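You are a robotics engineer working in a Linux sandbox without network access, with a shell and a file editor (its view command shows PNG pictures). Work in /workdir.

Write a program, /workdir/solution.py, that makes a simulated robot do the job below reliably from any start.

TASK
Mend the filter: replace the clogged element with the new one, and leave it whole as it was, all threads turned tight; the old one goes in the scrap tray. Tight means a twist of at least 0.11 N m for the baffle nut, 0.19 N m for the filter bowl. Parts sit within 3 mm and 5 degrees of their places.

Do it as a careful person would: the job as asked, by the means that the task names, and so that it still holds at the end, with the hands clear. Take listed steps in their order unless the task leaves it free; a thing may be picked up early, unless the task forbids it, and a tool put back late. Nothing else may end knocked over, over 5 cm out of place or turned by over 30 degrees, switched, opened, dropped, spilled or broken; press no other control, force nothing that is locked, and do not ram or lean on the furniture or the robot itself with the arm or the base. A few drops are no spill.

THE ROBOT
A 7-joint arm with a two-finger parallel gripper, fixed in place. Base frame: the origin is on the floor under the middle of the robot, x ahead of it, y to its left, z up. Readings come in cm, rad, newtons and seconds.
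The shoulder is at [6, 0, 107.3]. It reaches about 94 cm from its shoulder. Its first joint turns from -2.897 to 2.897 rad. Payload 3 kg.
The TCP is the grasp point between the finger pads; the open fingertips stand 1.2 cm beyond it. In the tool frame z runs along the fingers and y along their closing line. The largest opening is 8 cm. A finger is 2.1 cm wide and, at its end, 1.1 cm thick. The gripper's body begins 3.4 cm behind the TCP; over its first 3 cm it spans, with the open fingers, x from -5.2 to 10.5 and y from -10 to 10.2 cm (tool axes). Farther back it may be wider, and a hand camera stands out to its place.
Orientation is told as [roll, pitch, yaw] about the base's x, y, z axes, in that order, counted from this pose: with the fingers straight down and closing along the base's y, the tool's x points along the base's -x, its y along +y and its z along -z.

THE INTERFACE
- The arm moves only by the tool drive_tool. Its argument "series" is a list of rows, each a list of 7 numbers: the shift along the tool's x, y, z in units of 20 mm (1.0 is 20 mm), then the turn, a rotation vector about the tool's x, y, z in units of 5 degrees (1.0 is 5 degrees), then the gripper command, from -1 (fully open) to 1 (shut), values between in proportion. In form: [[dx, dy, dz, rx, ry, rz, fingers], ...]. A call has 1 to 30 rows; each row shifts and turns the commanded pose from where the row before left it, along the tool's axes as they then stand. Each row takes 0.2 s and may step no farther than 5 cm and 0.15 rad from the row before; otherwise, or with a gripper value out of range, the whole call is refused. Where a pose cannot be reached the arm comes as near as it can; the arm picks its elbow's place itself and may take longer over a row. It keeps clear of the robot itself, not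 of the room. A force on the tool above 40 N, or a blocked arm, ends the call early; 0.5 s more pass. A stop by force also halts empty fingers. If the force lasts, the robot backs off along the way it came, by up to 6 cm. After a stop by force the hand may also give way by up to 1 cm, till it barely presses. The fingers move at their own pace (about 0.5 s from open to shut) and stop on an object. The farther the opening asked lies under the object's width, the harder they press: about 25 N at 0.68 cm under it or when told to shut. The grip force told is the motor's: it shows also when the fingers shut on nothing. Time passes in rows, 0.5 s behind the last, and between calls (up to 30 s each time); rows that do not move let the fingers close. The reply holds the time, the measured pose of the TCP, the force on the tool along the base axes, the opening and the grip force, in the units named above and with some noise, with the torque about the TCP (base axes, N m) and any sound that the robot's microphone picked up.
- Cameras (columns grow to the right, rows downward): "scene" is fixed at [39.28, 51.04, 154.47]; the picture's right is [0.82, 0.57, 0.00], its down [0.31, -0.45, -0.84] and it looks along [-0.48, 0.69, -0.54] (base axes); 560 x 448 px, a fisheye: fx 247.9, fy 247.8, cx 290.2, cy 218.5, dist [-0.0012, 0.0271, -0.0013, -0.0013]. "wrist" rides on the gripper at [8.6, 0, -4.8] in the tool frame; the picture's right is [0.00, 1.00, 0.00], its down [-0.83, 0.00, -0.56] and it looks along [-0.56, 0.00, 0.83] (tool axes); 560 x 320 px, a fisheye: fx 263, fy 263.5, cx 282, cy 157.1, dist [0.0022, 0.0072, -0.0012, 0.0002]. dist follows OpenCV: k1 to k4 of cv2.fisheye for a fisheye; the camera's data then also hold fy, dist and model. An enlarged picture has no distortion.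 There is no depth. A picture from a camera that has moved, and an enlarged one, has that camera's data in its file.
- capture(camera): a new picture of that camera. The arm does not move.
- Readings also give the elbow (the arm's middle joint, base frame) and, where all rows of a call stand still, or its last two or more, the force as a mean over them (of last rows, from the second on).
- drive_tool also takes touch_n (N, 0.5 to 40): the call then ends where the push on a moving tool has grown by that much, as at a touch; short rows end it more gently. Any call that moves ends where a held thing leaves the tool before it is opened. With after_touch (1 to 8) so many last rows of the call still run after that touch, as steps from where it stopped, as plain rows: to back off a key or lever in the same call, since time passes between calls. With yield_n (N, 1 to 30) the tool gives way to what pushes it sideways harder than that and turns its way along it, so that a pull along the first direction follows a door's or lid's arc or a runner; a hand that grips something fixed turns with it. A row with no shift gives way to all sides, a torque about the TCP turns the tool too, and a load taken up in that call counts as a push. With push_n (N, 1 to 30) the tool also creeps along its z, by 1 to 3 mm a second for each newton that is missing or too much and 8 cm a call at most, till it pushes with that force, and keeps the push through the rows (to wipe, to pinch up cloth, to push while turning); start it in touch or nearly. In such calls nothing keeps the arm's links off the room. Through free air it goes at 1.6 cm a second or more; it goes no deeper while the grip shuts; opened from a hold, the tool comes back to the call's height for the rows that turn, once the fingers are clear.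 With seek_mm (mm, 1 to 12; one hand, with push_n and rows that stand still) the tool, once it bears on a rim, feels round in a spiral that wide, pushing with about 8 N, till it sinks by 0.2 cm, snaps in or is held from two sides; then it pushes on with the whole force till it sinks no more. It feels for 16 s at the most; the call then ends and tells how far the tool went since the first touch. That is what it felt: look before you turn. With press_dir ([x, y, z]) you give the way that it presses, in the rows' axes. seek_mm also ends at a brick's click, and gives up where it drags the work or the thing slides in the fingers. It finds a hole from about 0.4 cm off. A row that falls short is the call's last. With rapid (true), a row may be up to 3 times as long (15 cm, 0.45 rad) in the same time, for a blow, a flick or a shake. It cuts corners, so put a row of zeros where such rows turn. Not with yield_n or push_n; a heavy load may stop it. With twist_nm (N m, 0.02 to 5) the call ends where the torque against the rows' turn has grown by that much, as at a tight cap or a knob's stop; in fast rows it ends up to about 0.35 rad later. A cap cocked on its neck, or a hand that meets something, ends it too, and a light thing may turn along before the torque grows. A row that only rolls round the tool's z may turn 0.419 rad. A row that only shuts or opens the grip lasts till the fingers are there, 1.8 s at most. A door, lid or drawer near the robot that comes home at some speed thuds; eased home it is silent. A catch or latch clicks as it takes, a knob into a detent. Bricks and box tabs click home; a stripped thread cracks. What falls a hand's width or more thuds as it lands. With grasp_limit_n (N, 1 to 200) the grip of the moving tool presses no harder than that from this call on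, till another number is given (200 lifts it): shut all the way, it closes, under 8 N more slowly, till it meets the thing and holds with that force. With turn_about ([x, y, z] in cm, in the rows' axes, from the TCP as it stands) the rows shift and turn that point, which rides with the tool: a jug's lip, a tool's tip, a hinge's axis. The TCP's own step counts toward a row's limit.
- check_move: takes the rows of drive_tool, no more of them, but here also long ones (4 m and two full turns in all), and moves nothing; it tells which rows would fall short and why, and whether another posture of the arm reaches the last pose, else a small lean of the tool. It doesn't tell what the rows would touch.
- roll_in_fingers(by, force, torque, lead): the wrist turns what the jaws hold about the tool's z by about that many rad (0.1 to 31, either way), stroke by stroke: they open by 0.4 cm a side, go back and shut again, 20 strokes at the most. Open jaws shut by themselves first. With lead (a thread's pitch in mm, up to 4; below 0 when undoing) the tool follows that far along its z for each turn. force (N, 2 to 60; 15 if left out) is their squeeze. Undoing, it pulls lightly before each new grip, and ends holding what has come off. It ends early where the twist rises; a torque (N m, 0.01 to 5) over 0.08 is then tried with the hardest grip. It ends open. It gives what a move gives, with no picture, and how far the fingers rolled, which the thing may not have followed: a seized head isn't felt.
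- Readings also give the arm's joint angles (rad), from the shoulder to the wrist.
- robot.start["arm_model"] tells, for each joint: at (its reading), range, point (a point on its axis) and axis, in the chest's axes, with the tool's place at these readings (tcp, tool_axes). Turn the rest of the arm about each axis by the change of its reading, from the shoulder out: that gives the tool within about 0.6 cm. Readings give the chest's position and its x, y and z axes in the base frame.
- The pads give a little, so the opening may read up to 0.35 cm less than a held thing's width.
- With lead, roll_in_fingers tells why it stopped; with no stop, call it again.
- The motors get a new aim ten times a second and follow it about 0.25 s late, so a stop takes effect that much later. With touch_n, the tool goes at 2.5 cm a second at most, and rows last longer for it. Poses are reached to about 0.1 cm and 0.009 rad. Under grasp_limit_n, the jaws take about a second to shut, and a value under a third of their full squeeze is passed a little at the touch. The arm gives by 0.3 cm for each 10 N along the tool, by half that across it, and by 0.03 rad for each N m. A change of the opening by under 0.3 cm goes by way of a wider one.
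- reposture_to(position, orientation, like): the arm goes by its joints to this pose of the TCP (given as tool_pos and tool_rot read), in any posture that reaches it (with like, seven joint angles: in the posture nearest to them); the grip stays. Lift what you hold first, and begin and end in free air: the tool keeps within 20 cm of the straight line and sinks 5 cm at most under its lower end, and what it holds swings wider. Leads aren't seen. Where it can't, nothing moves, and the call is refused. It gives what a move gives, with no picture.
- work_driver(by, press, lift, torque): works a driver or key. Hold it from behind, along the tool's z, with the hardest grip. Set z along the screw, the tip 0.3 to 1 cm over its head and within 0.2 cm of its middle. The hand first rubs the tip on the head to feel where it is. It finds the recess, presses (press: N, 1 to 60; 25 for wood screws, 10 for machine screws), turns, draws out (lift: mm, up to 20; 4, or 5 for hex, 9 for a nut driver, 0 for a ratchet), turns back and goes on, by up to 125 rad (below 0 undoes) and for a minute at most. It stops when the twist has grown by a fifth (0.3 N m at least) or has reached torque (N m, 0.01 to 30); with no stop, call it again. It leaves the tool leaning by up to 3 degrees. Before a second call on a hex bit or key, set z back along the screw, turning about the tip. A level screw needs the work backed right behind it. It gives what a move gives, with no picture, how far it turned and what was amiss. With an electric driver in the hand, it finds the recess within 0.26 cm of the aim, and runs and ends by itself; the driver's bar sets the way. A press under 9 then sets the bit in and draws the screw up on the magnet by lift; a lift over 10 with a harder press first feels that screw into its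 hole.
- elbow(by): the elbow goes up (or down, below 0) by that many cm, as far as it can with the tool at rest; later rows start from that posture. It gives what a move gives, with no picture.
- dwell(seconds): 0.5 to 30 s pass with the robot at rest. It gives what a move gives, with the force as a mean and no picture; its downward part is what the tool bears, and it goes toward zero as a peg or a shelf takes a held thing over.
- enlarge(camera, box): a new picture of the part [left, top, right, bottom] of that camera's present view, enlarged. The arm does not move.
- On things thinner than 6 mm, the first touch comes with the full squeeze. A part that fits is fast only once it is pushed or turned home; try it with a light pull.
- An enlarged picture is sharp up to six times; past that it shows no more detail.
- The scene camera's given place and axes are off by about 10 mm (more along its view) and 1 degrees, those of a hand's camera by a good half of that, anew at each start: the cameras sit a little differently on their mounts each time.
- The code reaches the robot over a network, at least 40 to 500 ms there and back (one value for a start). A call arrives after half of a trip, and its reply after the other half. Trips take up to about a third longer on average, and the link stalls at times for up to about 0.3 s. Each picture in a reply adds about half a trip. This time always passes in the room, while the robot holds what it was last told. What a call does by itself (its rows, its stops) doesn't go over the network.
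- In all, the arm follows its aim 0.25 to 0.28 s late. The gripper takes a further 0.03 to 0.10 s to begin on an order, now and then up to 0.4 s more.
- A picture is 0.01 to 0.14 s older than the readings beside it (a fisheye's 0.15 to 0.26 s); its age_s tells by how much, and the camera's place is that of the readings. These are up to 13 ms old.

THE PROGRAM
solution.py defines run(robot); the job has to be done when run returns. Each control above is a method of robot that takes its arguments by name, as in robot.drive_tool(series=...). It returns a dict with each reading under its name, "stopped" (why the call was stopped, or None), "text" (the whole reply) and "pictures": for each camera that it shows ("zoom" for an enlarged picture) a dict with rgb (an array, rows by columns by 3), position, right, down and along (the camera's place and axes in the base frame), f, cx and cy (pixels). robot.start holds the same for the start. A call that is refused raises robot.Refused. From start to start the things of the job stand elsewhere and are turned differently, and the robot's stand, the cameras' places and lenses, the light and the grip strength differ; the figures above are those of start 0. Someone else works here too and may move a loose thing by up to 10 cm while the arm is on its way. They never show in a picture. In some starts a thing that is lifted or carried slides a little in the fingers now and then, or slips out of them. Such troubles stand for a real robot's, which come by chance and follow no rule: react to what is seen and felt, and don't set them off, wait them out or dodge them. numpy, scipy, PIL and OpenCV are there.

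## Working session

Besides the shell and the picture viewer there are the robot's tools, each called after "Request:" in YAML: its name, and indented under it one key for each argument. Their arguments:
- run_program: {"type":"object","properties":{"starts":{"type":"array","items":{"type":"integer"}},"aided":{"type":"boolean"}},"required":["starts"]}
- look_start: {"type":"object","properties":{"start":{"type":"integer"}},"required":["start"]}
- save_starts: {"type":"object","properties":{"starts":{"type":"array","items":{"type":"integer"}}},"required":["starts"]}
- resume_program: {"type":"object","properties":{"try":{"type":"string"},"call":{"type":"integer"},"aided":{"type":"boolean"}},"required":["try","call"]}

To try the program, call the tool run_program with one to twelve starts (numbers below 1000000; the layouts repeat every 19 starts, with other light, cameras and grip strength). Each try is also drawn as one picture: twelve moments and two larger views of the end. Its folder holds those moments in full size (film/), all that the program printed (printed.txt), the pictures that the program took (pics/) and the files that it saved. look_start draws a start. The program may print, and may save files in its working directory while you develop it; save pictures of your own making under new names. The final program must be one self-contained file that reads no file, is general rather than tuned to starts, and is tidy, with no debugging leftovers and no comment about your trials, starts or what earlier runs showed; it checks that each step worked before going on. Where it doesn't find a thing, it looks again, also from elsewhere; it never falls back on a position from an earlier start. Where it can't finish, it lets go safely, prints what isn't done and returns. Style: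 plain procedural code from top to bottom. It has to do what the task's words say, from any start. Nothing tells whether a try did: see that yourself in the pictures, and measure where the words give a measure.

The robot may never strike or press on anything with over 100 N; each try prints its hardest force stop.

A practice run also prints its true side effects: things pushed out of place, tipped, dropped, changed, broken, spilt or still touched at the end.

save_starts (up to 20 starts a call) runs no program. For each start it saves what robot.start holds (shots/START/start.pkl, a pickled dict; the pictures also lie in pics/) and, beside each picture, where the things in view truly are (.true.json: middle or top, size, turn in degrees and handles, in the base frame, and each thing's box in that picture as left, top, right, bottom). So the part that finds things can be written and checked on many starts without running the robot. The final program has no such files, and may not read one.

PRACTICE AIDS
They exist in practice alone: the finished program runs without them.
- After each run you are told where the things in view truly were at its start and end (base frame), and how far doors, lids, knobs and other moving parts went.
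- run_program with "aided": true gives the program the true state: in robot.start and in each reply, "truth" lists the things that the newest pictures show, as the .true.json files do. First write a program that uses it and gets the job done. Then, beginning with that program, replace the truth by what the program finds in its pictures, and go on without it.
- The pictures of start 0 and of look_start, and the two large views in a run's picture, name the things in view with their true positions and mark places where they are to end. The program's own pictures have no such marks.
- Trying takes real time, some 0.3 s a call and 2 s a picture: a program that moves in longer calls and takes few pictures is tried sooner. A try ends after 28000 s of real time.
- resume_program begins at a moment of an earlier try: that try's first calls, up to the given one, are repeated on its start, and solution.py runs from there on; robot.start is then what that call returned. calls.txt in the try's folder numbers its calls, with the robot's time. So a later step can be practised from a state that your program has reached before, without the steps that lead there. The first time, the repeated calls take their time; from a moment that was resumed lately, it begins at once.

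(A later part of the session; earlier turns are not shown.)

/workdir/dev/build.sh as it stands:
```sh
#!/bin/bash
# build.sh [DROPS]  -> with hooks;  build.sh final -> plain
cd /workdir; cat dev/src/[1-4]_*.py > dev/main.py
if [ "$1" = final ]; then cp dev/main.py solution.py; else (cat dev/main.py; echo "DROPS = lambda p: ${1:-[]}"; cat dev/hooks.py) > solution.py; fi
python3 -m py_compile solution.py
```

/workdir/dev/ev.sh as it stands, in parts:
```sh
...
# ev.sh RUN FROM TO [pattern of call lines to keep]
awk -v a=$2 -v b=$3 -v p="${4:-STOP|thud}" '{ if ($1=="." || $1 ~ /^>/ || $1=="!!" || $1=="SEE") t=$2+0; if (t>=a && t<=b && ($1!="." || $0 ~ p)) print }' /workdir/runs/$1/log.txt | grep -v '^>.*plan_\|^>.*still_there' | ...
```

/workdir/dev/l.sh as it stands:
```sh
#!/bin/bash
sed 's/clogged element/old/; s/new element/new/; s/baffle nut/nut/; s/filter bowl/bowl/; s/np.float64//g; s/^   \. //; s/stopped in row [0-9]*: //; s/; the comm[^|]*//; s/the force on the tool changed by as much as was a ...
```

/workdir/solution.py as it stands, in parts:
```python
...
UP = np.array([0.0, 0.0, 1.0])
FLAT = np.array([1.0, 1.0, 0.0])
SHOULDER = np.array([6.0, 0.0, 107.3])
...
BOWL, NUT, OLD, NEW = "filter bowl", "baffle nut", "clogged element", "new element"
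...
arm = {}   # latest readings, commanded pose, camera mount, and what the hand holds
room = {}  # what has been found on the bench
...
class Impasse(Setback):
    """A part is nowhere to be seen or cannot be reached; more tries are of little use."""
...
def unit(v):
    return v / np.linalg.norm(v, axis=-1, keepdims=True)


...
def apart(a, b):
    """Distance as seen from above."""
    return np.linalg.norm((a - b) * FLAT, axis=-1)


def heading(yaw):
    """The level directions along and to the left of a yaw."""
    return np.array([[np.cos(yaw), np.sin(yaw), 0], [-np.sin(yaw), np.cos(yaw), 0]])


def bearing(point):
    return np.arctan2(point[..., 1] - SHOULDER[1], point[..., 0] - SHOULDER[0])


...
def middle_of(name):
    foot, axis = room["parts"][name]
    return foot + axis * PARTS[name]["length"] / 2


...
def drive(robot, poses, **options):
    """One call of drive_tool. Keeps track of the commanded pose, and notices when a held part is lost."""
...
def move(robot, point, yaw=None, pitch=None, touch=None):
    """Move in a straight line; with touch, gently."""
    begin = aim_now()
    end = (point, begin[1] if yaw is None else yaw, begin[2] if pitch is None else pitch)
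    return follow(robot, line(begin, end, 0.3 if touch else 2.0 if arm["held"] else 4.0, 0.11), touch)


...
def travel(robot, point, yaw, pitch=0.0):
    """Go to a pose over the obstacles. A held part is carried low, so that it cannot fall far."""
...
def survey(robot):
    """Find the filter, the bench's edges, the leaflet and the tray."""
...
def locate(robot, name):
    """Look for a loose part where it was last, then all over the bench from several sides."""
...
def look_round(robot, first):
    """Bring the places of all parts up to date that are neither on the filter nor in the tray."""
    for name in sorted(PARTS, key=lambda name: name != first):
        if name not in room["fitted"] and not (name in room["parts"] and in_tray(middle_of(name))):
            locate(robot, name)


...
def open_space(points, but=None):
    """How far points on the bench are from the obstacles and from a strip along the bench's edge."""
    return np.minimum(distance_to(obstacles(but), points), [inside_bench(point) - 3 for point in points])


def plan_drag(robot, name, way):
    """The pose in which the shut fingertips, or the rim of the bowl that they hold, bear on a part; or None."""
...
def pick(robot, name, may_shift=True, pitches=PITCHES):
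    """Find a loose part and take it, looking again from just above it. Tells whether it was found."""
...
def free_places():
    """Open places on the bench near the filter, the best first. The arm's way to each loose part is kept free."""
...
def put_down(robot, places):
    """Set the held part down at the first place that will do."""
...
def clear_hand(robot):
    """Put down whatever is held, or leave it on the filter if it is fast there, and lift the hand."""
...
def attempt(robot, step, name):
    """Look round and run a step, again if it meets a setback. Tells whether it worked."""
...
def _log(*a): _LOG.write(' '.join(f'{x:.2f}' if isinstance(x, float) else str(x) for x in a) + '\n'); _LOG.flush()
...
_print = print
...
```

```bash
cd /workdir; for s in 111 54; do echo == $s; awk '/fit_element new/{on=1} on{print} /lower_onto_filter new/{if(on)exit}' runs/027_start$s/log.txt | bash dev/l.sh | grep -v "set_fingers<locate\|look<look\|follow<travel\|follow<move<travel" | sed 's/array//g; s/(\([-0-9.e]*\))/\1/g; s/ cpu [0-9.]*//; s/ Mz [^ ]*//' | cut -c1-200; done
```

```text
== 111
> 477.50 fit_element new
>> 477.50 fetch new
>>> 477.50 pick new
>>>> 477.50 locate new
481.50 follow<follow<move p [28.39 53.72 95.15] r [0. 0. 1.18] F [ 0.2 -0.2 0.3] g 7.96 0.10 q [-0.23 0.84 0.15] 
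 SEE 484.90 pic 27 new rad 3.00 OK scores [(0.84, 0), (0.48, 90)] at [35.8 81.8 75.95] yaw 0.00 err [ 0. -0.1 -0.05] true tilt 0 -84.00
>>>> 484.90 plan_grasp new True
 = plan_grasp (([35.8, 81.8, 77. ]), 1.22, -0.54, 4.52, [])
488.10 set_fingers<pick<fetch p [33.84 75.31 95.06] r [-0. -0.11 1.23] F [0.5 0.3 0. ] g 4.56 0.00 q [-0.43 1.16 0.15] 
491.10 follow<follow<move p [35.84 81.97 86.08] r [ 0. -0.54 1.22] F [ 0.2 0.1 -0.1] g 4.56 0.00 q [-0.55 0.52 0.25] 
492.30 follow<follow<move p [35.86 81.83 85.5 ] r [ 0. -0.54 1.22] F [-0.7 0.2 0.2] g 4.56 0.10 q [-0.55 0.5 0.25] 
>>>> 492.30 still_there new
 NEAR pic 28 new 0.73 err [ 0.03 0.03 -0.05]
 = still_there True
494.60 follow<follow<move p [35.79 81.9 85.49] r [ 0. -0.54 1.22] F [ 0.4 -0.9 -0.9] g 4.56 0.00 q [-0.55 0.51 0.25] 
501.20 follow<follow<move p [35.84 81.81 77.01] r [ 0. -0.54 1.22] F [-0.5 0.3 0.8] g 4.56 0.10 q [-0.54 0.47 0.21] 
502.70 set_fingers<take_hold<pick p [35.84 81.81 77.01] r [ 0. -0.54 1.22] F [0.2 0. 0.1] g 2.70 28.40 q [-0.54 0.47 0.21] 
504.40 follow<follow<move p [35.84 81.74 78.44] r [ 0. -0.54 1.22] F [ 0.8 0.1 -0.4] g 2.70 28.40 q [-0.54 0.46 0.23] | off [ 0.34 -0. 0.89] tilt 0 yaw -85.00
>>> 504.40 plan_release
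 = plan_release (([41.69, 62.83, 82.61]), 1.22, -0.54, 0.0, 5.09)
>> 504.40 lower_onto_filter new 0 1.22 -0.54
== 54
> 492.40 fit_element new
>> 492.40 fetch new
>>> 492.40 pick new
>>>> 492.40 locate new
496.30 follow<follow<move p [29.34 55.81 94.57] r [-0. 0. 1.17] F [-1. 0.5 -1.4] g 7.96 0.10 q [-0.12 0.84 0.09] 
 SEE 499.30 pic 28 new rad 3.00 OK scores [(0.89, 0), (0.33, 90)] at [35.89 81.79 76.07] yaw 0.00 err [ 0.09 -0.11 0.07] true tilt 0 -84.00
>>>> 499.30 plan_grasp new True
 = plan_grasp (([35.89, 81.79, 77.12]), 1.22, -0.54, 4.52, [])
502.30 set_fingers<pick<fetch p [33.42 75.97 94.67] r [ 0. -0.12 1.23] F [ 0.3 -1.1 -0.3] g 4.55 0.00 q [-0.19 1.13 0.07] 
505.20 follow<follow<move p [35.81 82.01 86.05] r [-0. -0.54 1.22] F [0.7 0. 0.4] g 4.55 0.10 q [-0.26 0.47 0.12] 
506.30 follow<follow<move p [35.85 81.85 85.51] r [-0. -0.54 1.22] F [ 0.5 -0.8 -0.7] g 4.55 0.00 q [-0.26 0.47 0.12] 
>>>> 506.30 still_there new
 NEAR pic 29 new 0.74 err [-0.01 -0.16 0.07]
 = still_there True
508.60 follow<follow<move p [35.74 81.87 85.5 ] r [-0. -0.54 1.22] F [-0.3 0.4 -0.5] g 4.55 0.20 q [-0.26 0.47 0.13] 
509.50 follow<follow<move p [35.75 81.75 85.55] r [-0. -0.54 1.22] F [ 0. -0.8 0.1] g 4.55 0.00 q [-0.26 0.46 0.13] 
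516.00 follow<follow<move p [35.74 81.76 77.14] r [-0. -0.54 1.22] F [-0.6 -0.1 0.9] g 4.55 0.00 q [-0.26 0.43 0.11] 
517.50 set_fingers<take_hold<pick p [35.78 81.75 77.15] r [-0. -0.54 1.23] F [-0.4 -0.3 1.3] g 2.73 25.90 q [-0.26 0.43 0.1 ] 
519.20 follow<follow<move p [35.88 81.69 78.64] r [ 0.01 -0.54 1.22] F [ 0.3 -1. -0.1] g 2.73 25.60 q [-0.25 0.43 0.1 ] | off [0.41 0.04 1.08] tilt 0 yaw -84.00
>>> 519.20 plan_release
 = plan_release (([41.72, 62.94, 82.75]), 1.22, -0.54, 0.0, 5.13)
>> 519.20 lower_onto_filter new 0 1.22 -0.54
```

```bash
cd /workdir; cat > dev/hooks_rake.py <<'E'

# ---- practice: push the new element beyond reach, then fetch it
def _push_out(robot, R):
    look_round(robot, NEW); here = middle_of(NEW) * FLAT + room['base'] * UP
    c = []
    for b in bearing(here) + np.linspace(-0.5, 0.5, 21):
        u = heading(b)[0]; o = SHOULDER * FLAT + room['base'] * UP
        pts = np.array([o + r * u for r in (76, 80, 85, 90, R, R + 2)])
        c.append((min(open_space(pts, NEW).min(), 7) - 2 * abs(b - bearing(here)), o + 85 * u, o + R * u))
    sp, S, T = max(c, key=lambda x: x[0]); _log('PUSH', R, sp, S, T)
    if sp < 2: return False
    if apart(here, S) > 2.5 or room['parts'][NEW][1][2] < .9:
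        pick(robot, NEW); put_down(robot, [S]); locate(robot, NEW)
    S = middle_of(NEW) * FLAT + room['base'] * UP; true = room['parts'][NEW]
    pick(robot, BOWL, False, [-0.63])
    for back in np.arange(0, 4, .4):
        T1 = T - back * unit(T - S); room['parts'][NEW] = (true[0] + T1 - S, true[1])
        plan = plan_drag(robot, NEW, S - T1)
        if plan: break
    room['parts'][NEW] = true
    point, yaw, pitch = plan; way = T1 - S; point = point - way; _log('PUSHPLAN', float(apart(T1, SHOULDER)), plan)
    travel(robot, point + 1.5 * UP, yaw, pitch)
    if move(robot, point - UP, touch=2):
        poses = [(arm["aim"][0] + min(share, 1) * way, arm["aim"][1]) for share in np.arange(1, 28) / 24]
        drive(robot, poses, push_n=2, press_dir=(-UP @ arm["axes"]).tolist())
        room['parts'][NEW] = true[0] + way, true[1]
    move(robot, arm["aim"][0] + 2 * UP, touch=10)
    put_down(robot, free_places())
    return True
def _state(robot, tag):
    locate(robot, NEW); t = _D['truth'][NEW]; b = _D['truth'][BOWL]
    _print(tag, 'R %.1f tilt %s bowl tilt %s t %.0f' % (apart(np.array(t['centre']), SHOULDER), t['tilt'], b['tilt'], _D['clock']))
def _bring(robot, name):
    if not pick(robot, name): raise Impasse('not found')
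    put_down(robot, free_places())
def mend(robot):
    survey(robot); attempt(robot, take_off, BOWL)
    for R in (_rng[0].uniform(91, 95), 96.5):
        try:
            if not _push_out(robot, R): _print('no room'); continue
        except (Setback, robot.Refused) as e: _print('push failed', e); clear_hand(robot)
        _state(robot, 'out'); ok = attempt(robot, _bring, NEW); _state(robot, 'back %s' % ok)
        if not ok: break
    return []
E
bash dev/build.sh; cat dev/hooks_rake.py >> solution.py; python3 -m py_compile solution.py
```

```text
(no output)
```

Request:
run_program:
  starts: [16,7,17,1]
  aided: true

```text
start 16: the program ran to its end; ended at 1234 s after 826 calls; force stops 0; side effects: none; picture: runs/028_start16/film.png
truly, at the start (base frame, cm): new element middle [35.8, 81.9, 76.0], turned -84.0 degrees; baffle nut middle [41.7, 62.9, 84.5], turned -45.0 degrees; filter bowl middle [41.7, 62.9, 84.2], turned -45.0 degrees; clogged element middle [41.7, 62.9, 81.6], turned -45.0 degrees; scrap tray top [61.5, 44.5, 74.5], turned -45.0 degrees
truly, at the end (base frame, cm): new element middle [25.1, 62.8, 76.0], turned 126.0 degrees; baffle nut middle [41.7, 62.9, 84.5], turned -45.0 degrees; filter bowl middle [41.7, 45.9, 78.6], turned -10.0 degrees; clogged element middle [41.7, 62.9, 81.6], turned -45.0 degrees; scrap tray top [61.5, 44.5, 74.5], turned -45.0 degrees
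out R 93.1 tilt 0 bowl tilt 0 t 285
back True R 65.3 tilt 0 bowl tilt 0 t 727
out R 95.5 tilt 0 bowl tilt 0 t 862
back True R 65.6 tilt 0 bowl tilt 0 t 1234
The filter is mended.

start 7: the program ran to its end; ended at 624 s after 523 calls; force stops 0; side effects: none; picture: runs/028_start7/film.png
truly, at the start (base frame, cm): new element middle [26.3, 81.5, 76.0], turned -25.0 degrees; baffle nut middle [34.6, 55.9, 84.5], turned -45.0 degrees; filter bowl middle [34.6, 55.9, 84.2], turned -45.0 degrees; clogged element middle [34.6, 55.9, 81.6], turned -45.0 degrees; scrap tray top [54.4, 37.5, 74.5], turned -45.0 degrees
truly, at the end (base frame, cm): new element middle [24.7, 93.9, 76.0], turned -24.0 degrees; baffle nut middle [34.6, 55.9, 84.5], turned -45.0 degrees; filter bowl middle [34.7, 39.1, 78.6], turned 61.0 degrees; clogged element middle [34.6, 55.9, 81.6], turned -45.0 degrees; scrap tray middle [54.4, 37.5, 75.5], turned -45.0 degrees
out R 93.9 tilt 0 bowl tilt 0 t 289
new element: the filter bowl could not be grasped
new element: the new element is out of the hand's reach
new element: no place to look from is in reach
Not done: the rest of the job (no place to look from is in reach)

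start 17: the program ran to its end; ended at 1060 s after 676 calls; force stops 0; side effects: none; picture: runs/028_start17/film.png
truly, at the start (base frame, cm): new element middle [43.3, 71.3, 76.0], turned 143.0 degrees; baffle nut middle [48.8, 55.9, 84.5], turned -45.0 degrees; filter bowl middle [48.8, 55.9, 84.2], turned -45.0 degrees; clogged element middle [48.8, 55.9, 81.6], turned -45.0 degrees; scrap tray top [68.6, 37.5, 74.5], turned -45.0 degrees
truly, at the end (base frame, cm): new element middle [46.3, 88.4, 76.0], turned 145.0 degrees; baffle nut middle [48.8, 55.9, 84.5], turned -45.0 degrees; filter bowl middle [48.8, 38.9, 78.6], turned -157.0 degrees; clogged element middle [48.8, 55.9, 81.6], turned -45.0 degrees; scrap tray top [68.6, 37.5, 74.5], turned -45.0 degrees; leaflet middle [76.0, 72.9, 87.3], turned -29.0 degrees
out R 93.2 tilt 0 bowl tilt 0 t 338
back True R 61.7 tilt 0 bowl tilt 0 t 573
out R 95.7 tilt 0 bowl tilt 0 t 713
new element: the new element is out of the hand's reach
back False R 97.2 tilt 0 bowl tilt 0 t 1059
The filter is mended.

start 1: the program ran to its end; ended at 1268 s after 801 calls; force stops 0; side effects: air bowl is still touched; picture: runs/028_start1/film.png
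truly, at the start (base frame, cm): new element middle [82.6, 12.9, 76.0], turned -36.0 degrees; baffle nut middle [69.0, 10.0, 84.5], turned -90.0 degrees; filter bowl middle [69.0, 10.0, 84.2], turned -90.0 degrees; clogged element middle [69.0, 10.0, 81.6], turned -90.0 degrees; scrap tray top [70.0, -17.0, 74.5], turned -90.0 degrees; scrap tray middle [70.0, -17.0, 75.5], turned -90.0 degrees
truly, at the end (base frame, cm): new element middle [79.0, 45.2, 76.0], turned 171.0 degrees; baffle nut middle [69.0, 10.0, 84.5], turned -90.0 degrees; filter bowl middle [57.3, -2.1, 80.0], turned 27.0 degrees; clogged element middle [69.0, 10.0, 81.6], turned -90.0 degrees; scrap tray top [70.0, -17.0, 74.5], turned -90.0 degrees; scrap tray middle [70.0, -17.0, 75.5], turned -90.0 degrees; leaflet middle [99.3, 15.8, 87.3], turned -89.0 degrees
out R 92.2 tilt 0 bowl tilt 0 t 356
new element: the filter bowl could not be grasped
back True R 66.0 tilt 0 bowl tilt 0 t 1071
Traceback (most recent call last):
  File "solution.py", line 1411, in run
    try: _run(_Spy(robot))
         ~~~~^^^^^^^^^^^^^
  File "solution.py", line 1325, in run
    left = mend(robot)
  File "solution.py", line 1453, in mend
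    if not _push_out(robot, R): _print('no room'); continue
           ~~~~~~~~~^^^^^^^^^^
  File "solution.py", line 1434, in _push_out
    point, yaw, pitch = plan; way = T1 - S; point = point - way; _log('PUSHPLAN', float(apart(T1, SHOULDER)), plan)
    ^^^^^^^^^^^^^^^^^
TypeError: cannot unpack non-iterable NoneType object
```

```bash
cd /workdir; cat > dev/rk.sh <<'E'
#!/bin/bash
# rk.sh RUN FROM TO
awk -v a=$2 -v b=$3 '{ if ($1=="." || $1 ~ /^>/ || $1=="!!" || $1=="SEE") t=$2+0; if (t>=a && t<=b) print }' /workdir/runs/$1/log.txt | bash /workdir/dev/l.sh | grep -E "drag_clear|plan_drag|= plan_grasp|!!|SEE.*new|STOP|take_hold|PUSH|NEAR" | grep -v "^>.*plan_" | sed 's/array//g; s/(\([-0-9.e]*\))/\1/g; s/ cpu [0-9.]*//; s/ Mz [^ ]*//; s/ q \[[^]]*\]//; s/follow<follow<move//; s/ scores \[\(([^)]*)\)[^]]*\]/ \1/' | cut -c1-190
E
bash dev/rk.sh 028_start16 150 1240 | uniq | head -90
```

```text
 SEE 152.30 pic 13 new rad 3.00 OK (0.82, 0) at [35.78 81.8 75.98] yaw 0.00 err [-0.02 -0.1 -0.02] true tilt 0 -84.00
PUSH 93.69 6.90 [31.05 81.22 73.98] [33.61 89.52 73.98]
 SEE 168.90 pic 15 new rad 3.00 OK (0.8, 0) at [35.79 81.76 75.98] yaw 0.00 err [-0.01 -0.14 -0.02] true tilt 0 -84.00
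 = plan_grasp (([35.79, 81.76, 77.03]), 1.22, -0.54, 4.52, [])
 NEAR pic 16 new 0.72 err [ 0.04 -0.08 -0.02]
184.90 set_fingers<take_hold<pick p [35.76 81.76 77.03] r [ 0. -0.54 1.22] F [-0.4 0. 0.5] g 2.69 39.50 
191.60  p [31.01 81.18 77.03] r [-0.01 -0.54 1.22] F [0.8 0.7 0. ] g 2.69 39.40 STOP touch| off [ 0.41 -0.04 0.96] tilt 0 yaw -84.00
 SEE 201.80 pic 17 new rad 3.00 OK (0.8, 0) at [31.07 81.24 75.98] yaw 0.00 err [-0.03 -0.06 -0.02] true tilt 0 -84.00
 = plan_grasp (([41.81, 46.02, 80.38]), 1.69, -0.63, 7.11, [])
 NEAR pic 19 bowl 0.48 err [ 0.01 -0.08 -0.02]
 = plan_grasp (([41.8 , 46.02, 80.38]), 1.69, -0.63, 7.11, [])
 NEAR pic 21 bowl 0.47 err [-0. -0.08 -0.02]
244.70 set_fingers<take_hold<pick p [41.84 45.94 80.37] r [-0. -0.63 1.7 ] F [ 0.3 -0.3 0.9] g 4.82 39.10 
 = plan_drag (([31.86, 83.82, 81.66]), 4.41, 0.80)
PUSHPLAN 93.69 (([31.86, 83.82, 81.66]), 4.41, 0.80)
258.00  p [29.27 75.54 81.62] r [-0. 0.81 -1.87] F [0.5 0.3 0.5] g 4.82 38.90 STOP touch| off [0.9 0.02 1.55] tilt 83 yaw 165.00
275.10  p [41.8 45.86 80.36] r [ 0. -0.63 2.32] F [ 0.4 -0.2 0.1] g 4.82 38.50 STOP touch| off [ 0.9 -0.03 1.52] tilt 0 yaw 57.00
 SEE 285.30 pic 22 new rad 3.00 OK (0.79, 0) at [33.4 88.83 75.98] yaw 0.00 err [-0. -0.17 -0.02] true tilt 0 -83.00
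 SEE 289.00 pic 23 new rad 3.00 OK (0.79, 0) at [33.38 88.78 75.98] yaw 0.00 err [-0.02 -0.22 -0.02] true tilt 0 -83.00
 SEE 306.20 pic 25 new rad 3.00 OK (0.79, 0) at [33.37 88.83 75.98] yaw 0.00 err [-0.03 -0.17 -0.02] true tilt 0 -83.00
 = plan_grasp None
>> 306.20 drag_clear new
 = plan_drag None
 = plan_grasp (([41.74, 45.93, 80.38]), 1.69, -0.63, 7.11, [])
320.50 set_fingers<pick<drag_clear p [40.09 43.79 95.63] r [-0. -0. 0.91] F [ 0. 0.3 -0.1] g 7.13 0.10 
 NEAR pic 27 bowl 0.47 err [ 0.01 -0.11 -0.02]
 = plan_grasp (([41.69, 45.93, 80.38]), 1.69, -0.63, 7.11, [])
337.20 set_fingers<pick<drag_clear p [40.17 43.83 95.65] r [ 0.01 -0. 0.91] F [ 0.2 -0.8 0. ] g 7.11 0.00 
 NEAR pic 29 bowl 0.48 err [-0.01 -0.07 -0.02]
352.60 set_fingers<take_hold<pick p [41.67 45.87 80.35] r [ 0. -0.63 1.7 ] F [0. 0. 0.] g 4.86 38.40 
 = plan_drag (([31.63, 83.16, 81.67]), 4.41, 0.80)
356.60 set_fingers<drag_clear<pick p [41.69 45.86 81.84] r [ 0. -0.63 1.7 ] F [ 0.3 0.3 -1.2] g 4.86 39.40 | off [ 0.91 -0.03 1.49] tilt 0 yaw 58.00
367.30  p [31.62 83.15 81.6 ] r [ 0. 0.81 -1.86] F [-0.4 -0.2 -0.6] g 4.86 38.90 STOP touch| off [ 0.96 -0.02 1.45] tilt 83 yaw 172.00
373.20 drag_clear<pick<_bring p [28.28 74.73 79.85] r [ 0. 0.81 -1.87] F [-1. -1. -1.5] g 4.86 39.10 | off [0.95 0.01 1.51] tilt 82 yaw 172.00
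383.40  p [41.72 46.01 80.37] r [-0. -0.62 -2.39] F [ 0.3 -0.2 1.5] g 4.86 38.60 STOP touch| off [0.96 0.07 1.49] tilt 0 yaw -176.00
384.70 set_fingers<put_down<drag_clear p [41.73 46.01 80.37] r [-0. -0.62 -2.39] F [ 0. -0.5 -0.5] g 5.44 0.00 
386.20 set_fingers<put_down<drag_clear p [41.73 46. 80.37] r [-0. -0.62 -2.39] F [-0.1 0.4 0.2] g 7.04 0.10 
 SEE 396.00 pic 30 new rad 3.00 NONE scores []
 SEE 396.00 pic 30 new rad 35 OK (0.79, 0) at [33.39 89.62 75.98] yaw 0.00 err [-0.01 -0.18 -0.02] true tilt 0 -79.00
 SEE 405.50 pic 31 new rad 3.00 OK (0.77, 0) at [33.38 89.65 75.98] yaw 0.00 err [-0.02 -0.15 -0.02] true tilt 0 -79.00
 = plan_grasp None
>> 405.50 drag_clear new
 = plan_drag None
 = plan_grasp (([41.66, 45.89, 80.38]), 1.69, -0.63, 7.11, [])
420.60 set_fingers<pick<drag_clear p [40.1 43.94 95.46] r [ 0. -0. 0.91] F [-0.9 -0.7 -0.1] g 7.15 0.10 
 NEAR pic 33 bowl 0.48 err [-0.02 0.02 -0.02]
 = plan_grasp (([41.66, 45.86, 80.38]), 1.69, -0.63, 7.11, [])
436.90 set_fingers<pick<drag_clear p [39.96 43.8 95.53] r [-0. -0. 0.91] F [-0.5 0.4 0.2] g 7.17 0.00 
 NEAR pic 35 bowl 0.47 err [-0.02 -0.01 -0.02]
452.30 set_fingers<take_hold<pick p [41.66 45.75 80.39] r [ 0. -0.63 1.7 ] F [ 0.1 0. -0.6] g 4.85 39.50 
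 = plan_drag (([31.63, 83.93, 81.69]), 4.41, 0.80)
456.30 set_fingers<drag_clear<pick p [41.66 45.82 81.87] r [ 0.01 -0.63 1.69] F [ 0.6 0.6 -0.9] g 4.85 38.80 | off [0.82 0.02 1.6 ] tilt 0 yaw -177.00
466.90  p [31.67 83.9 81.74] r [ 0.01 0.81 -1.86] F [0.8 1. 0.1] g 4.85 38.90 STOP touch| off [0.84 0.04 1.53] tilt 83 yaw -18.00
472.90 drag_clear<pick<_bring p [27.87 74.89 80.04] r [ 0. 0.81 -1.87] F [-0.5 0.7 -0.2] g 4.85 38.60 | off [0.86 0.04 1.53] tilt 82 yaw -18.00
485.00  p [41.86 45.91 80.38] r [ 0. -0.64 2.32] F [-0.4 -0.6 1. ] g 4.85 39.10 STOP touch| off [ 0.86 -0.02 1.58] tilt 1 yaw -141.00
486.10 set_fingers<put_down<drag_clear p [41.87 45.91 80.38] r [ 0. -0.64 2.32] F [-0.3 0.1 -0.7] g 5.44 0.10 
487.70 set_fingers<put_down<drag_clear p [41.86 45.91 80.38] r [ 0. -0.64 2.32] F [-0.1 0.4 -1.1] g 7.05 0.10 
 SEE 494.90 pic 36 new rad 3.00 NONE scores []
 SEE 494.90 pic 36 new rad 35 OK (0.8, 0) at [33.28 90.19 75.98] yaw 0.00 err [-0.02 -0.11 -0.02] true tilt 0 -72.00
 SEE 503.80 pic 37 new rad 3.00 OK (0.79, 0) at [33.33 90.23 75.98] yaw 0.00 err [ 0.03 -0.07 -0.02] true tilt 0 -72.00
 = plan_grasp None
>> 503.80 drag_clear new
 = plan_drag None
 = plan_grasp (([41.59, 46.03, 80.38]), 1.69, -0.63, 7.11, [])
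516.70 set_fingers<pick<drag_clear p [40.18 43.89 95.51] r [ 0. -0. 0.91] F [ 0.8 -0.1 0.5] g 7.08 0.00 
 NEAR pic 39 bowl 0.48 err [ 0.04 0.01 -0.02]
 = plan_grasp (([41.65, 46.06, 80.38]), 1.69, -0.63, 7.11, [])
533.00 set_fingers<pick<drag_clear p [39.97 43.97 95.54] r [-0. -0. 0.92] F [-0.3 -0.1 0.7] g 7.07 0.00 
 NEAR pic 41 bowl 0.47 err [ 0.05 -0.04 -0.02]
548.50 set_fingers<take_hold<pick p [41.66 46.02 80.32] r [ 0. -0.63 1.7 ] F [-0.9 -1. 0. ] g 4.82 39.40 
 = plan_drag (([31.62, 84.57, 81.62]), 4.41, 0.80)
552.50 set_fingers<drag_clear<pick p [41.66 46.06 81.78] r [ 0. -0.63 1.7 ] F [-0.2 0.8 -0.6] g 4.82 39.00 | off [0.87 0.04 1.44] tilt 0 yaw -141.00
563.00  p [31.56 84.53 81.59] r [ 0. 0.81 -1.86] F [-0.4 0.2 -0.3] g 4.82 39.30 STOP touch| off [ 0.92 -0.03 1.38] tilt 82 yaw -12.00
569.00 drag_clear<pick<_bring p [27.65 75.05 79.92] r [ 0. 0.81 -1.86] F [ 0.1 -0.7 -0.2] g 4.82 39.40 | off [ 0.95 -0.04 1.46] tilt 82 yaw -12.00
579.30  p [41.82 45.99 80.34] r [ 0. -0.63 -2.39] F [-0.3 0.1 0.8] g 4.82 38.40 STOP touch| off [ 0.9 -0.02 1.5 ] tilt 0 yaw -14.00
580.60 set_fingers<put_down<drag_clear p [41.82 45.99 80.34] r [ 0. -0.63 -2.39] F [-0.5 0.1 0.1] g 5.41 0.10 
581.80 set_fingers<put_down<drag_clear p [41.82 45.99 80.34] r [ 0. -0.63 -2.39] F [0.9 0.4 0.1] g 7.02 0.00 
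 SEE 591.50 pic 42 new rad 3.00 NONE (0.47, 0) at [31.68 84.98 75.98] yaw 0.00 err [-0.92 -3.92 0.58] true tilt 90 -13.00
 SEE 591.50 pic 42 new rad 35 OK (0.79, 90) at [32.7 88.77 75.37] yaw 76.94 err [ 0.1 -0.13 -0.03] true tilt 90 -13.00
 SEE 599.00 pic 43 new rad 3.00 OK (0.79, 90) at [32.69 88.82 75.37] yaw 76.94 err [ 0.09 -0.08 -0.03] true tilt 90 -13.00
 = plan_grasp None
>> 599.00 drag_clear new
 = plan_drag None
 = plan_grasp (([41.74, 45.92, 80.38]), 1.69, -0.63, 7.11, [])
612.20 set_fingers<pick<drag_clear p [40.18 44. 95.49] r [-0. -0. 0.91] F [ 0.6 0.8 -1. ] g 7.10 0.20 
 NEAR pic 45 bowl 0.47 err [ 0.04 -0.08 -0.02]
 = plan_grasp (([41.75, 45.88, 80.38]), 1.69, -0.63, 7.11, [])
628.00 set_fingers<pick<drag_clear p [40.13 43.91 95.49] r [-0. 0.01 0.92] F [-0.1 0.4 0.1] g 7.11 0.10 
 NEAR pic 47 bowl 0.48 err [ 0.08 -0.07 -0.02]
643.30 set_fingers<take_hold<pick p [41.82 45.74 80.39] r [ 0. -0.63 1.69] F [0.6 0. 0. ] g 4.89 39.00 
```

```bash
cd /workdir; bash dev/rk.sh 028_start7 280 640 | head -50; echo; bash dev/rk.sh 028_start17 700 1060 | head -50
```

```text
 SEE 288.70 pic 21 new rad 3.00 OK (0.89, 0) at [24.4 91.98 76.03] yaw 0.00 err [ 0. -0.12 0.03] true tilt 0 -21.00
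 SEE 293.20 pic 22 new rad 3.00 OK (0.85, 0) at [24.4 91.96 76.03] yaw 0.00 err [-0. -0.14 0.03] true tilt 0 -21.00
 SEE 309.60 pic 24 new rad 3.00 OK (0.89, 0) at [24.4 92.02 76.03] yaw 0.00 err [-0. -0.08 0.03] true tilt 0 -21.00
 = plan_grasp None
>> 309.60 drag_clear new
 = plan_drag None
 = plan_grasp (([20.45, 64.27, 80.43]), 0.56, -0.63, 7.20, [])
323.70 set_fingers<pick<drag_clear p [19.99 62.34 94.6 ] r [-0.01 -0.01 1.36] F [-0.7 0.1 -0.3] g 7.23 0.10 
 NEAR pic 26 bowl 0.66 err [0.07 0. 0.03]
339.10 set_fingers<take_hold<pick p [20.73 64.33 80.52] r [-0. -0.64 0.56] F [-0.7 -0.1 -0.1] g 4.81 33.40 
 = plan_drag (([23.2 , 86.01, 81.38]), 4.51, 0.80)
343.00 set_fingers<drag_clear<pick p [20.7 64.35 82.03] r [-0. -0.64 0.56] F [ 0. 0.2 -1.4] g 4.81 34.00 | off [ 1.35 -0.02 1.4 ] tilt 0 yaw 114.00
356.00  p [23.26 86.04 81.48] r [-0.01 0.81 -1.77] F [-0.1 0.3 0.6] g 4.80 33.50 STOP touch| off [1.33 0.05 1.5 ] tilt 80 yaw -13.00
362.00 drag_clear<pick<_bring p [22. 76.2 79.87] r [ 0. 0.81 -1.76] F [ 0. -0.1 -1.3] g 4.80 33.70 | off [1.29 0.02 1.45] tilt 80 yaw -13.00
374.30  p [34.39 38.67 80.7 ] r [-0. -0.63 -2.29] F [-0.5 0.3 -0.8] g 4.80 33.80 STOP touch| off [1.32 0. 1.51] tilt 2 yaw -51.00
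375.70 set_fingers<put_down<drag_clear p [34.39 38.67 80.7 ] r [-0. -0.63 -2.29] F [-0.4 -0.3 -0.3] g 5.42 0.10 
377.10 set_fingers<put_down<drag_clear p [34.39 38.67 80.7 ] r [-0. -0.63 -2.29] F [ 0.1 -0.8 -0.4] g 7.02 0.00 
 SEE 387.30 pic 27 new rad 3.00 NONE scores []
 SEE 387.30 pic 27 new rad 35 OK (0.84, 0) at [24.54 92.84 76.03] yaw 0.00 err [ 0.04 -0.16 0.03] true tilt 0 -22.00
 SEE 396.80 pic 28 new rad 3.00 OK (0.85, 0) at [24.53 92.82 76.03] yaw 0.00 err [ 0.03 -0.18 0.03] true tilt 0 -22.00
 = plan_grasp None
>> 396.80 drag_clear new
 = plan_drag None
 = plan_grasp (([34.4 , 38.58, 80.43]), 1.98, -0.63, 7.27, [])
412.40 set_fingers<pick<drag_clear p [33.57 37.38 94.5 ] r [-0. 0.01 0.94] F [ 0. 0.1 -0.1] g 7.30 0.10 
 NEAR pic 30 bowl 0.55 err [ 0. -0.02 0.03]
428.40 set_fingers<take_hold<pick p [34.41 38.53 80.35] r [ 0.01 -0.63 1.98] F [-0.3 0.2 -0.2] g 4.84 33.70 
 = plan_drag (([23.38, 87.03, 81.66]), 4.51, 0.80)
432.40 set_fingers<drag_clear<pick p [34.42 38.56 81.89] r [ 0.01 -0.63 1.98] F [ 0.2 -0.4 -0.7] g 4.84 34.30 | off [ 0.95 -0.04 1.52] tilt 0 yaw -51.00
442.90  p [23.42 87.06 81.57] r [ 0. 0.81 -1.77] F [-0.1 -0.2 0.1] g 4.84 34.10 STOP touch| off [ 0.94 -0.06 1.53] tilt 83 yaw 145.00
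448.90 drag_clear<pick<_bring p [22.06 76.56 79.87] r [ 0. 0.81 -1.77] F [-0.2 -0.3 -1.4] g 4.84 33.80 | off [ 0.95 -0. 1.54] tilt 83 yaw 144.00
461.00  p [34.67 39.07 80.99] r [-0.01 -0.63 -2.29] F [-0.3 -0.5 0.5] g 4.81 32.00 STOP touch| off [ 1.16 -0.01 1.99] tilt 1 yaw 61.00
462.40 set_fingers<put_down<drag_clear p [34.78 39.03 80.98] r [ 0. -0.64 -2.29] F [ 0. 0.4 -0.1] g 5.40 0.10 
463.70 set_fingers<put_down<drag_clear p [34.78 39.03 80.98] r [ 0. -0.64 -2.29] F [-0.5 0.8 -0.3] g 6.99 0.00 
 SEE 473.70 pic 31 new rad 3.00 NONE scores []
 SEE 473.70 pic 31 new rad 35 OK (0.87, 0) at [24.71 93.7 76.03] yaw 0.00 err [ 0.01 -0.2 0.03] true tilt 0 -24.00
 SEE 482.90 pic 32 new rad 3.00 OK (0.87, 0) at [24.74 93.78 76.03] yaw 0.00 err [ 0.04 -0.12 0.03] true tilt 0 -24.00
 = plan_grasp None
>> 482.90 drag_clear new
 = plan_drag None
 = plan_grasp (([34.45, 38.85, 80.43]), 1.98, -0.63, 7.27, [])
497.70 set_fingers<pick<drag_clear p [33.7 37.46 94.67] r [0. 0. 0.94] F [-0.3 0.1 -1. ] g 7.29 0.10 
 NEAR pic 34 bowl 0.53 err [ 0. -0.02 0.03]
513.40  p [34.36 38.83 81.14] r [ 0. -0.63 1.98] F [ 0.2 -0.8 -1. ] g 7.29 0.10 STOP touch
!! 514.60 pick Setback the bowl could not be grasped
!! 514.60 drag_clear Setback the bowl could not be grasped
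!! 514.60 pick Setback the bowl could not be grasped
 SEE 525.20 pic 35 new rad 3.00 OK (0.87, 0) at [24.78 93.78 76.03] yaw 0.00 err [ 0.08 -0.12 0.03] true tilt 0 -24.00
 SEE 551.90 pic 38 new rad 3.00 OK (0.87, 0) at [24.73 93.79 76.03] yaw 0.00 err [ 0.03 -0.11 0.03] true tilt 0 -24.00
 = plan_grasp None

 SEE 713.10 pic 43 new rad 3.00 OK (0.82, 0) at [46.65 86.52 75.99] yaw 0.00 err [ 0.05 -0.18 -0.01] true tilt 0 124.00
 SEE 718.00 pic 44 new rad 3.00 OK (0.81, 0) at [46.59 86.5 75.99] yaw 0.00 err [-0.01 -0.2 -0.01] true tilt 0 124.00
 SEE 735.40 pic 46 new rad 3.00 OK (0.82, 0) at [46.57 86.5 75.99] yaw 0.00 err [-0.03 -0.2 -0.01] true tilt 0 124.00
 = plan_grasp None
>> 735.40 drag_clear new
 = plan_drag None
 = plan_grasp (([31.89, 55.9 , 80.39]), 1.92, -0.63, 7.27, [])
749.90 set_fingers<pick<drag_clear p [31.02 54.55 93.45] r [-0. 0. 1.14] F [-0.5 0.1 0.4] g 7.29 0.10 
 NEAR pic 48 bowl 0.62 err [ 0.04 -0.03 -0.01]
766.20 set_fingers<take_hold<pick p [31.89 56.02 80.32] r [ 0. -0.63 1.92] F [ 0.1 -0.5 -0.1] g 4.91 25.70 
 = plan_drag (([44.06, 81.14, 81.53]), 4.27, 0.80)
770.50 set_fingers<drag_clear<pick p [31.94 56.01 81.81] r [ 0. -0.63 1.92] F [-0.2 -0.4 -1.2] g 4.91 25.00 | off [ 1.11 -0.02 1.31] tilt 0 yaw 46.00
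782.50  p [44.12 81.13 81.44] r [-0. 0.81 -2.02] F [0.1 1.1 0.2] g 4.91 24.70 STOP touch| off [ 1.08 -0.06 1.34] tilt 83 yaw 158.00
788.70 drag_clear<pick<_bring p [39.82 70.35 79.57] r [-0. 0.81 -2.02] F [ 0.1 -0.9 0.2] g 4.91 25.20 | off [1.08 0.04 1.37] tilt 82 yaw 158.00
800.00  p [48.75 38.79 80.33] r [-0. -0.62 -2.28] F [0.2 0.3 0.3] g 4.91 25.10 STOP touch| off [1.04 0.03 1.38] tilt 0 yaw 165.00
801.30 set_fingers<put_down<drag_clear p [48.75 38.8 80.33] r [-0. -0.62 -2.28] F [-0.9 1. -0.2] g 5.48 0.10 
802.80 set_fingers<put_down<drag_clear p [48.75 38.8 80.33] r [-0. -0.62 -2.28] F [ 0.6 0.7 -0.5] g 7.10 0.00 
 SEE 813.90 pic 49 new rad 3.00 NONE scores []
 SEE 813.90 pic 49 new rad 35 OK (0.8, 0) at [46.41 87.43 75.99] yaw 0.00 err [ 0.01 -0.17 -0.01] true tilt 0 129.00
 SEE 822.80 pic 50 new rad 3.00 OK (0.84, 0) at [46.39 87.42 75.99] yaw 0.00 err [-0.01 -0.18 -0.01] true tilt 0 129.00
 = plan_grasp None
>> 822.80 drag_clear new
 = plan_drag None
 = plan_grasp (([48.77, 38.83, 80.39]), 1.78, -0.63, 7.18, [])
837.90 set_fingers<pick<drag_clear p [47.56 37.83 93.65] r [0. 0. 0.74] F [-1.3 -0.9 -0.1] g 7.20 0.00 
 NEAR pic 52 bowl 0.55 err [ 0.04 -0.07 -0.01]
855.60 set_fingers<take_hold<pick p [48.8 38.69 80.46] r [ 0. -0.63 1.78] F [-0.8 0.2 1.7] g 4.91 24.50 
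 = plan_drag (([43.86, 81.93, 81.71]), 4.27, 0.80)
859.60 set_fingers<drag_clear<pick p [48.8 38.75 81.94] r [-0.01 -0.63 1.79] F [ 0. -0.5 -1.1] g 4.91 25.20 | off [ 0.96 -0.02 1.58] tilt 0 yaw 165.00
870.40  p [43.81 81.82 81.67] r [ 0. 0.81 -2.01] F [-0.6 0.4 0. ] g 4.91 25.10 STOP touch| off [ 1.01 -0. 1.6 ] tilt 83 yaw -29.00
876.50 drag_clear<pick<_bring p [39.23 70.48 79.91] r [ 0. 0.81 -2.01] F [-0.2 -0.1 0.4] g 4.91 24.70 | off [0.95 0. 1.58] tilt 83 yaw -29.00
889.00  p [48.8 38.81 80.49] r [-0. -0.63 2.44] F [ 0.6 -0.4 0.4] g 4.91 24.50 STOP touch| off [ 1.01 -0. 1.6 ] tilt 0 yaw -157.00
890.50 set_fingers<put_down<drag_clear p [48.8 38.81 80.48] r [-0. -0.63 2.44] F [0.1 0.9 0.3] g 5.48 0.10 
892.00 set_fingers<put_down<drag_clear p [48.8 38.81 80.49] r [-0. -0.63 2.44] F [ 0.2 -0.6 -0.8] g 7.06 0.20 
 SEE 900.70 pic 53 new rad 3.00 NONE scores []
 SEE 900.70 pic 53 new rad 35 OK (0.79, 0) at [46.34 88.22 75.99] yaw 0.00 err [ 0.04 -0.18 -0.01] true tilt 0 145.00
 SEE 910.50 pic 54 new rad 3.00 OK (0.83, 0) at [46.38 88.27 75.99] yaw 0.00 err [ 0.08 -0.13 -0.01] true tilt 0 145.00
 = plan_grasp None
>> 910.50 drag_clear new
 = plan_drag None
 = plan_grasp (([48.66, 38.9 , 80.39]), 1.78, -0.63, 7.18, [])
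926.10 set_fingers<pick<drag_clear p [47.44 37.77 93.68] r [-0. -0. 0.73] F [ 0.4 -0.6 -0.2] g 7.18 0.00 
 NEAR pic 56 bowl 0.55 err [-0.01 0.05 -0.01]
942.80 set_fingers<take_hold<pick p [48.65 38.84 80.33] r [ 0. -0.63 1.78] F [ 0.1 0. -0.2] g 4.84 24.80 
 = plan_drag None
!! 944.50 drag_clear Impasse the new is out of the hand's reach
!! 944.50 pick Impasse the new is out of the hand's reach
951.40  p [48.8 38.86 80.35] r [-0.01 -0.63 1.79] F [ 0. -0.1 1.4] g 4.84 25.20 STOP touch| off [1. 0. 1.44] tilt 1 yaw -157.00
 SEE 972.50 pic 57 new rad 3.00 OK (0.79, 0) at [46.32 88.24 75.99] yaw 0.00 err [ 0.02 -0.16 -0.01] true tilt 0 145.00
 SEE 992.40 pic 59 new rad 3.00 OK (0.8, 0) at [46.39 88.26 75.99] yaw 0.00 err [ 0.09 -0.14 -0.01] true tilt 0 145.00
```

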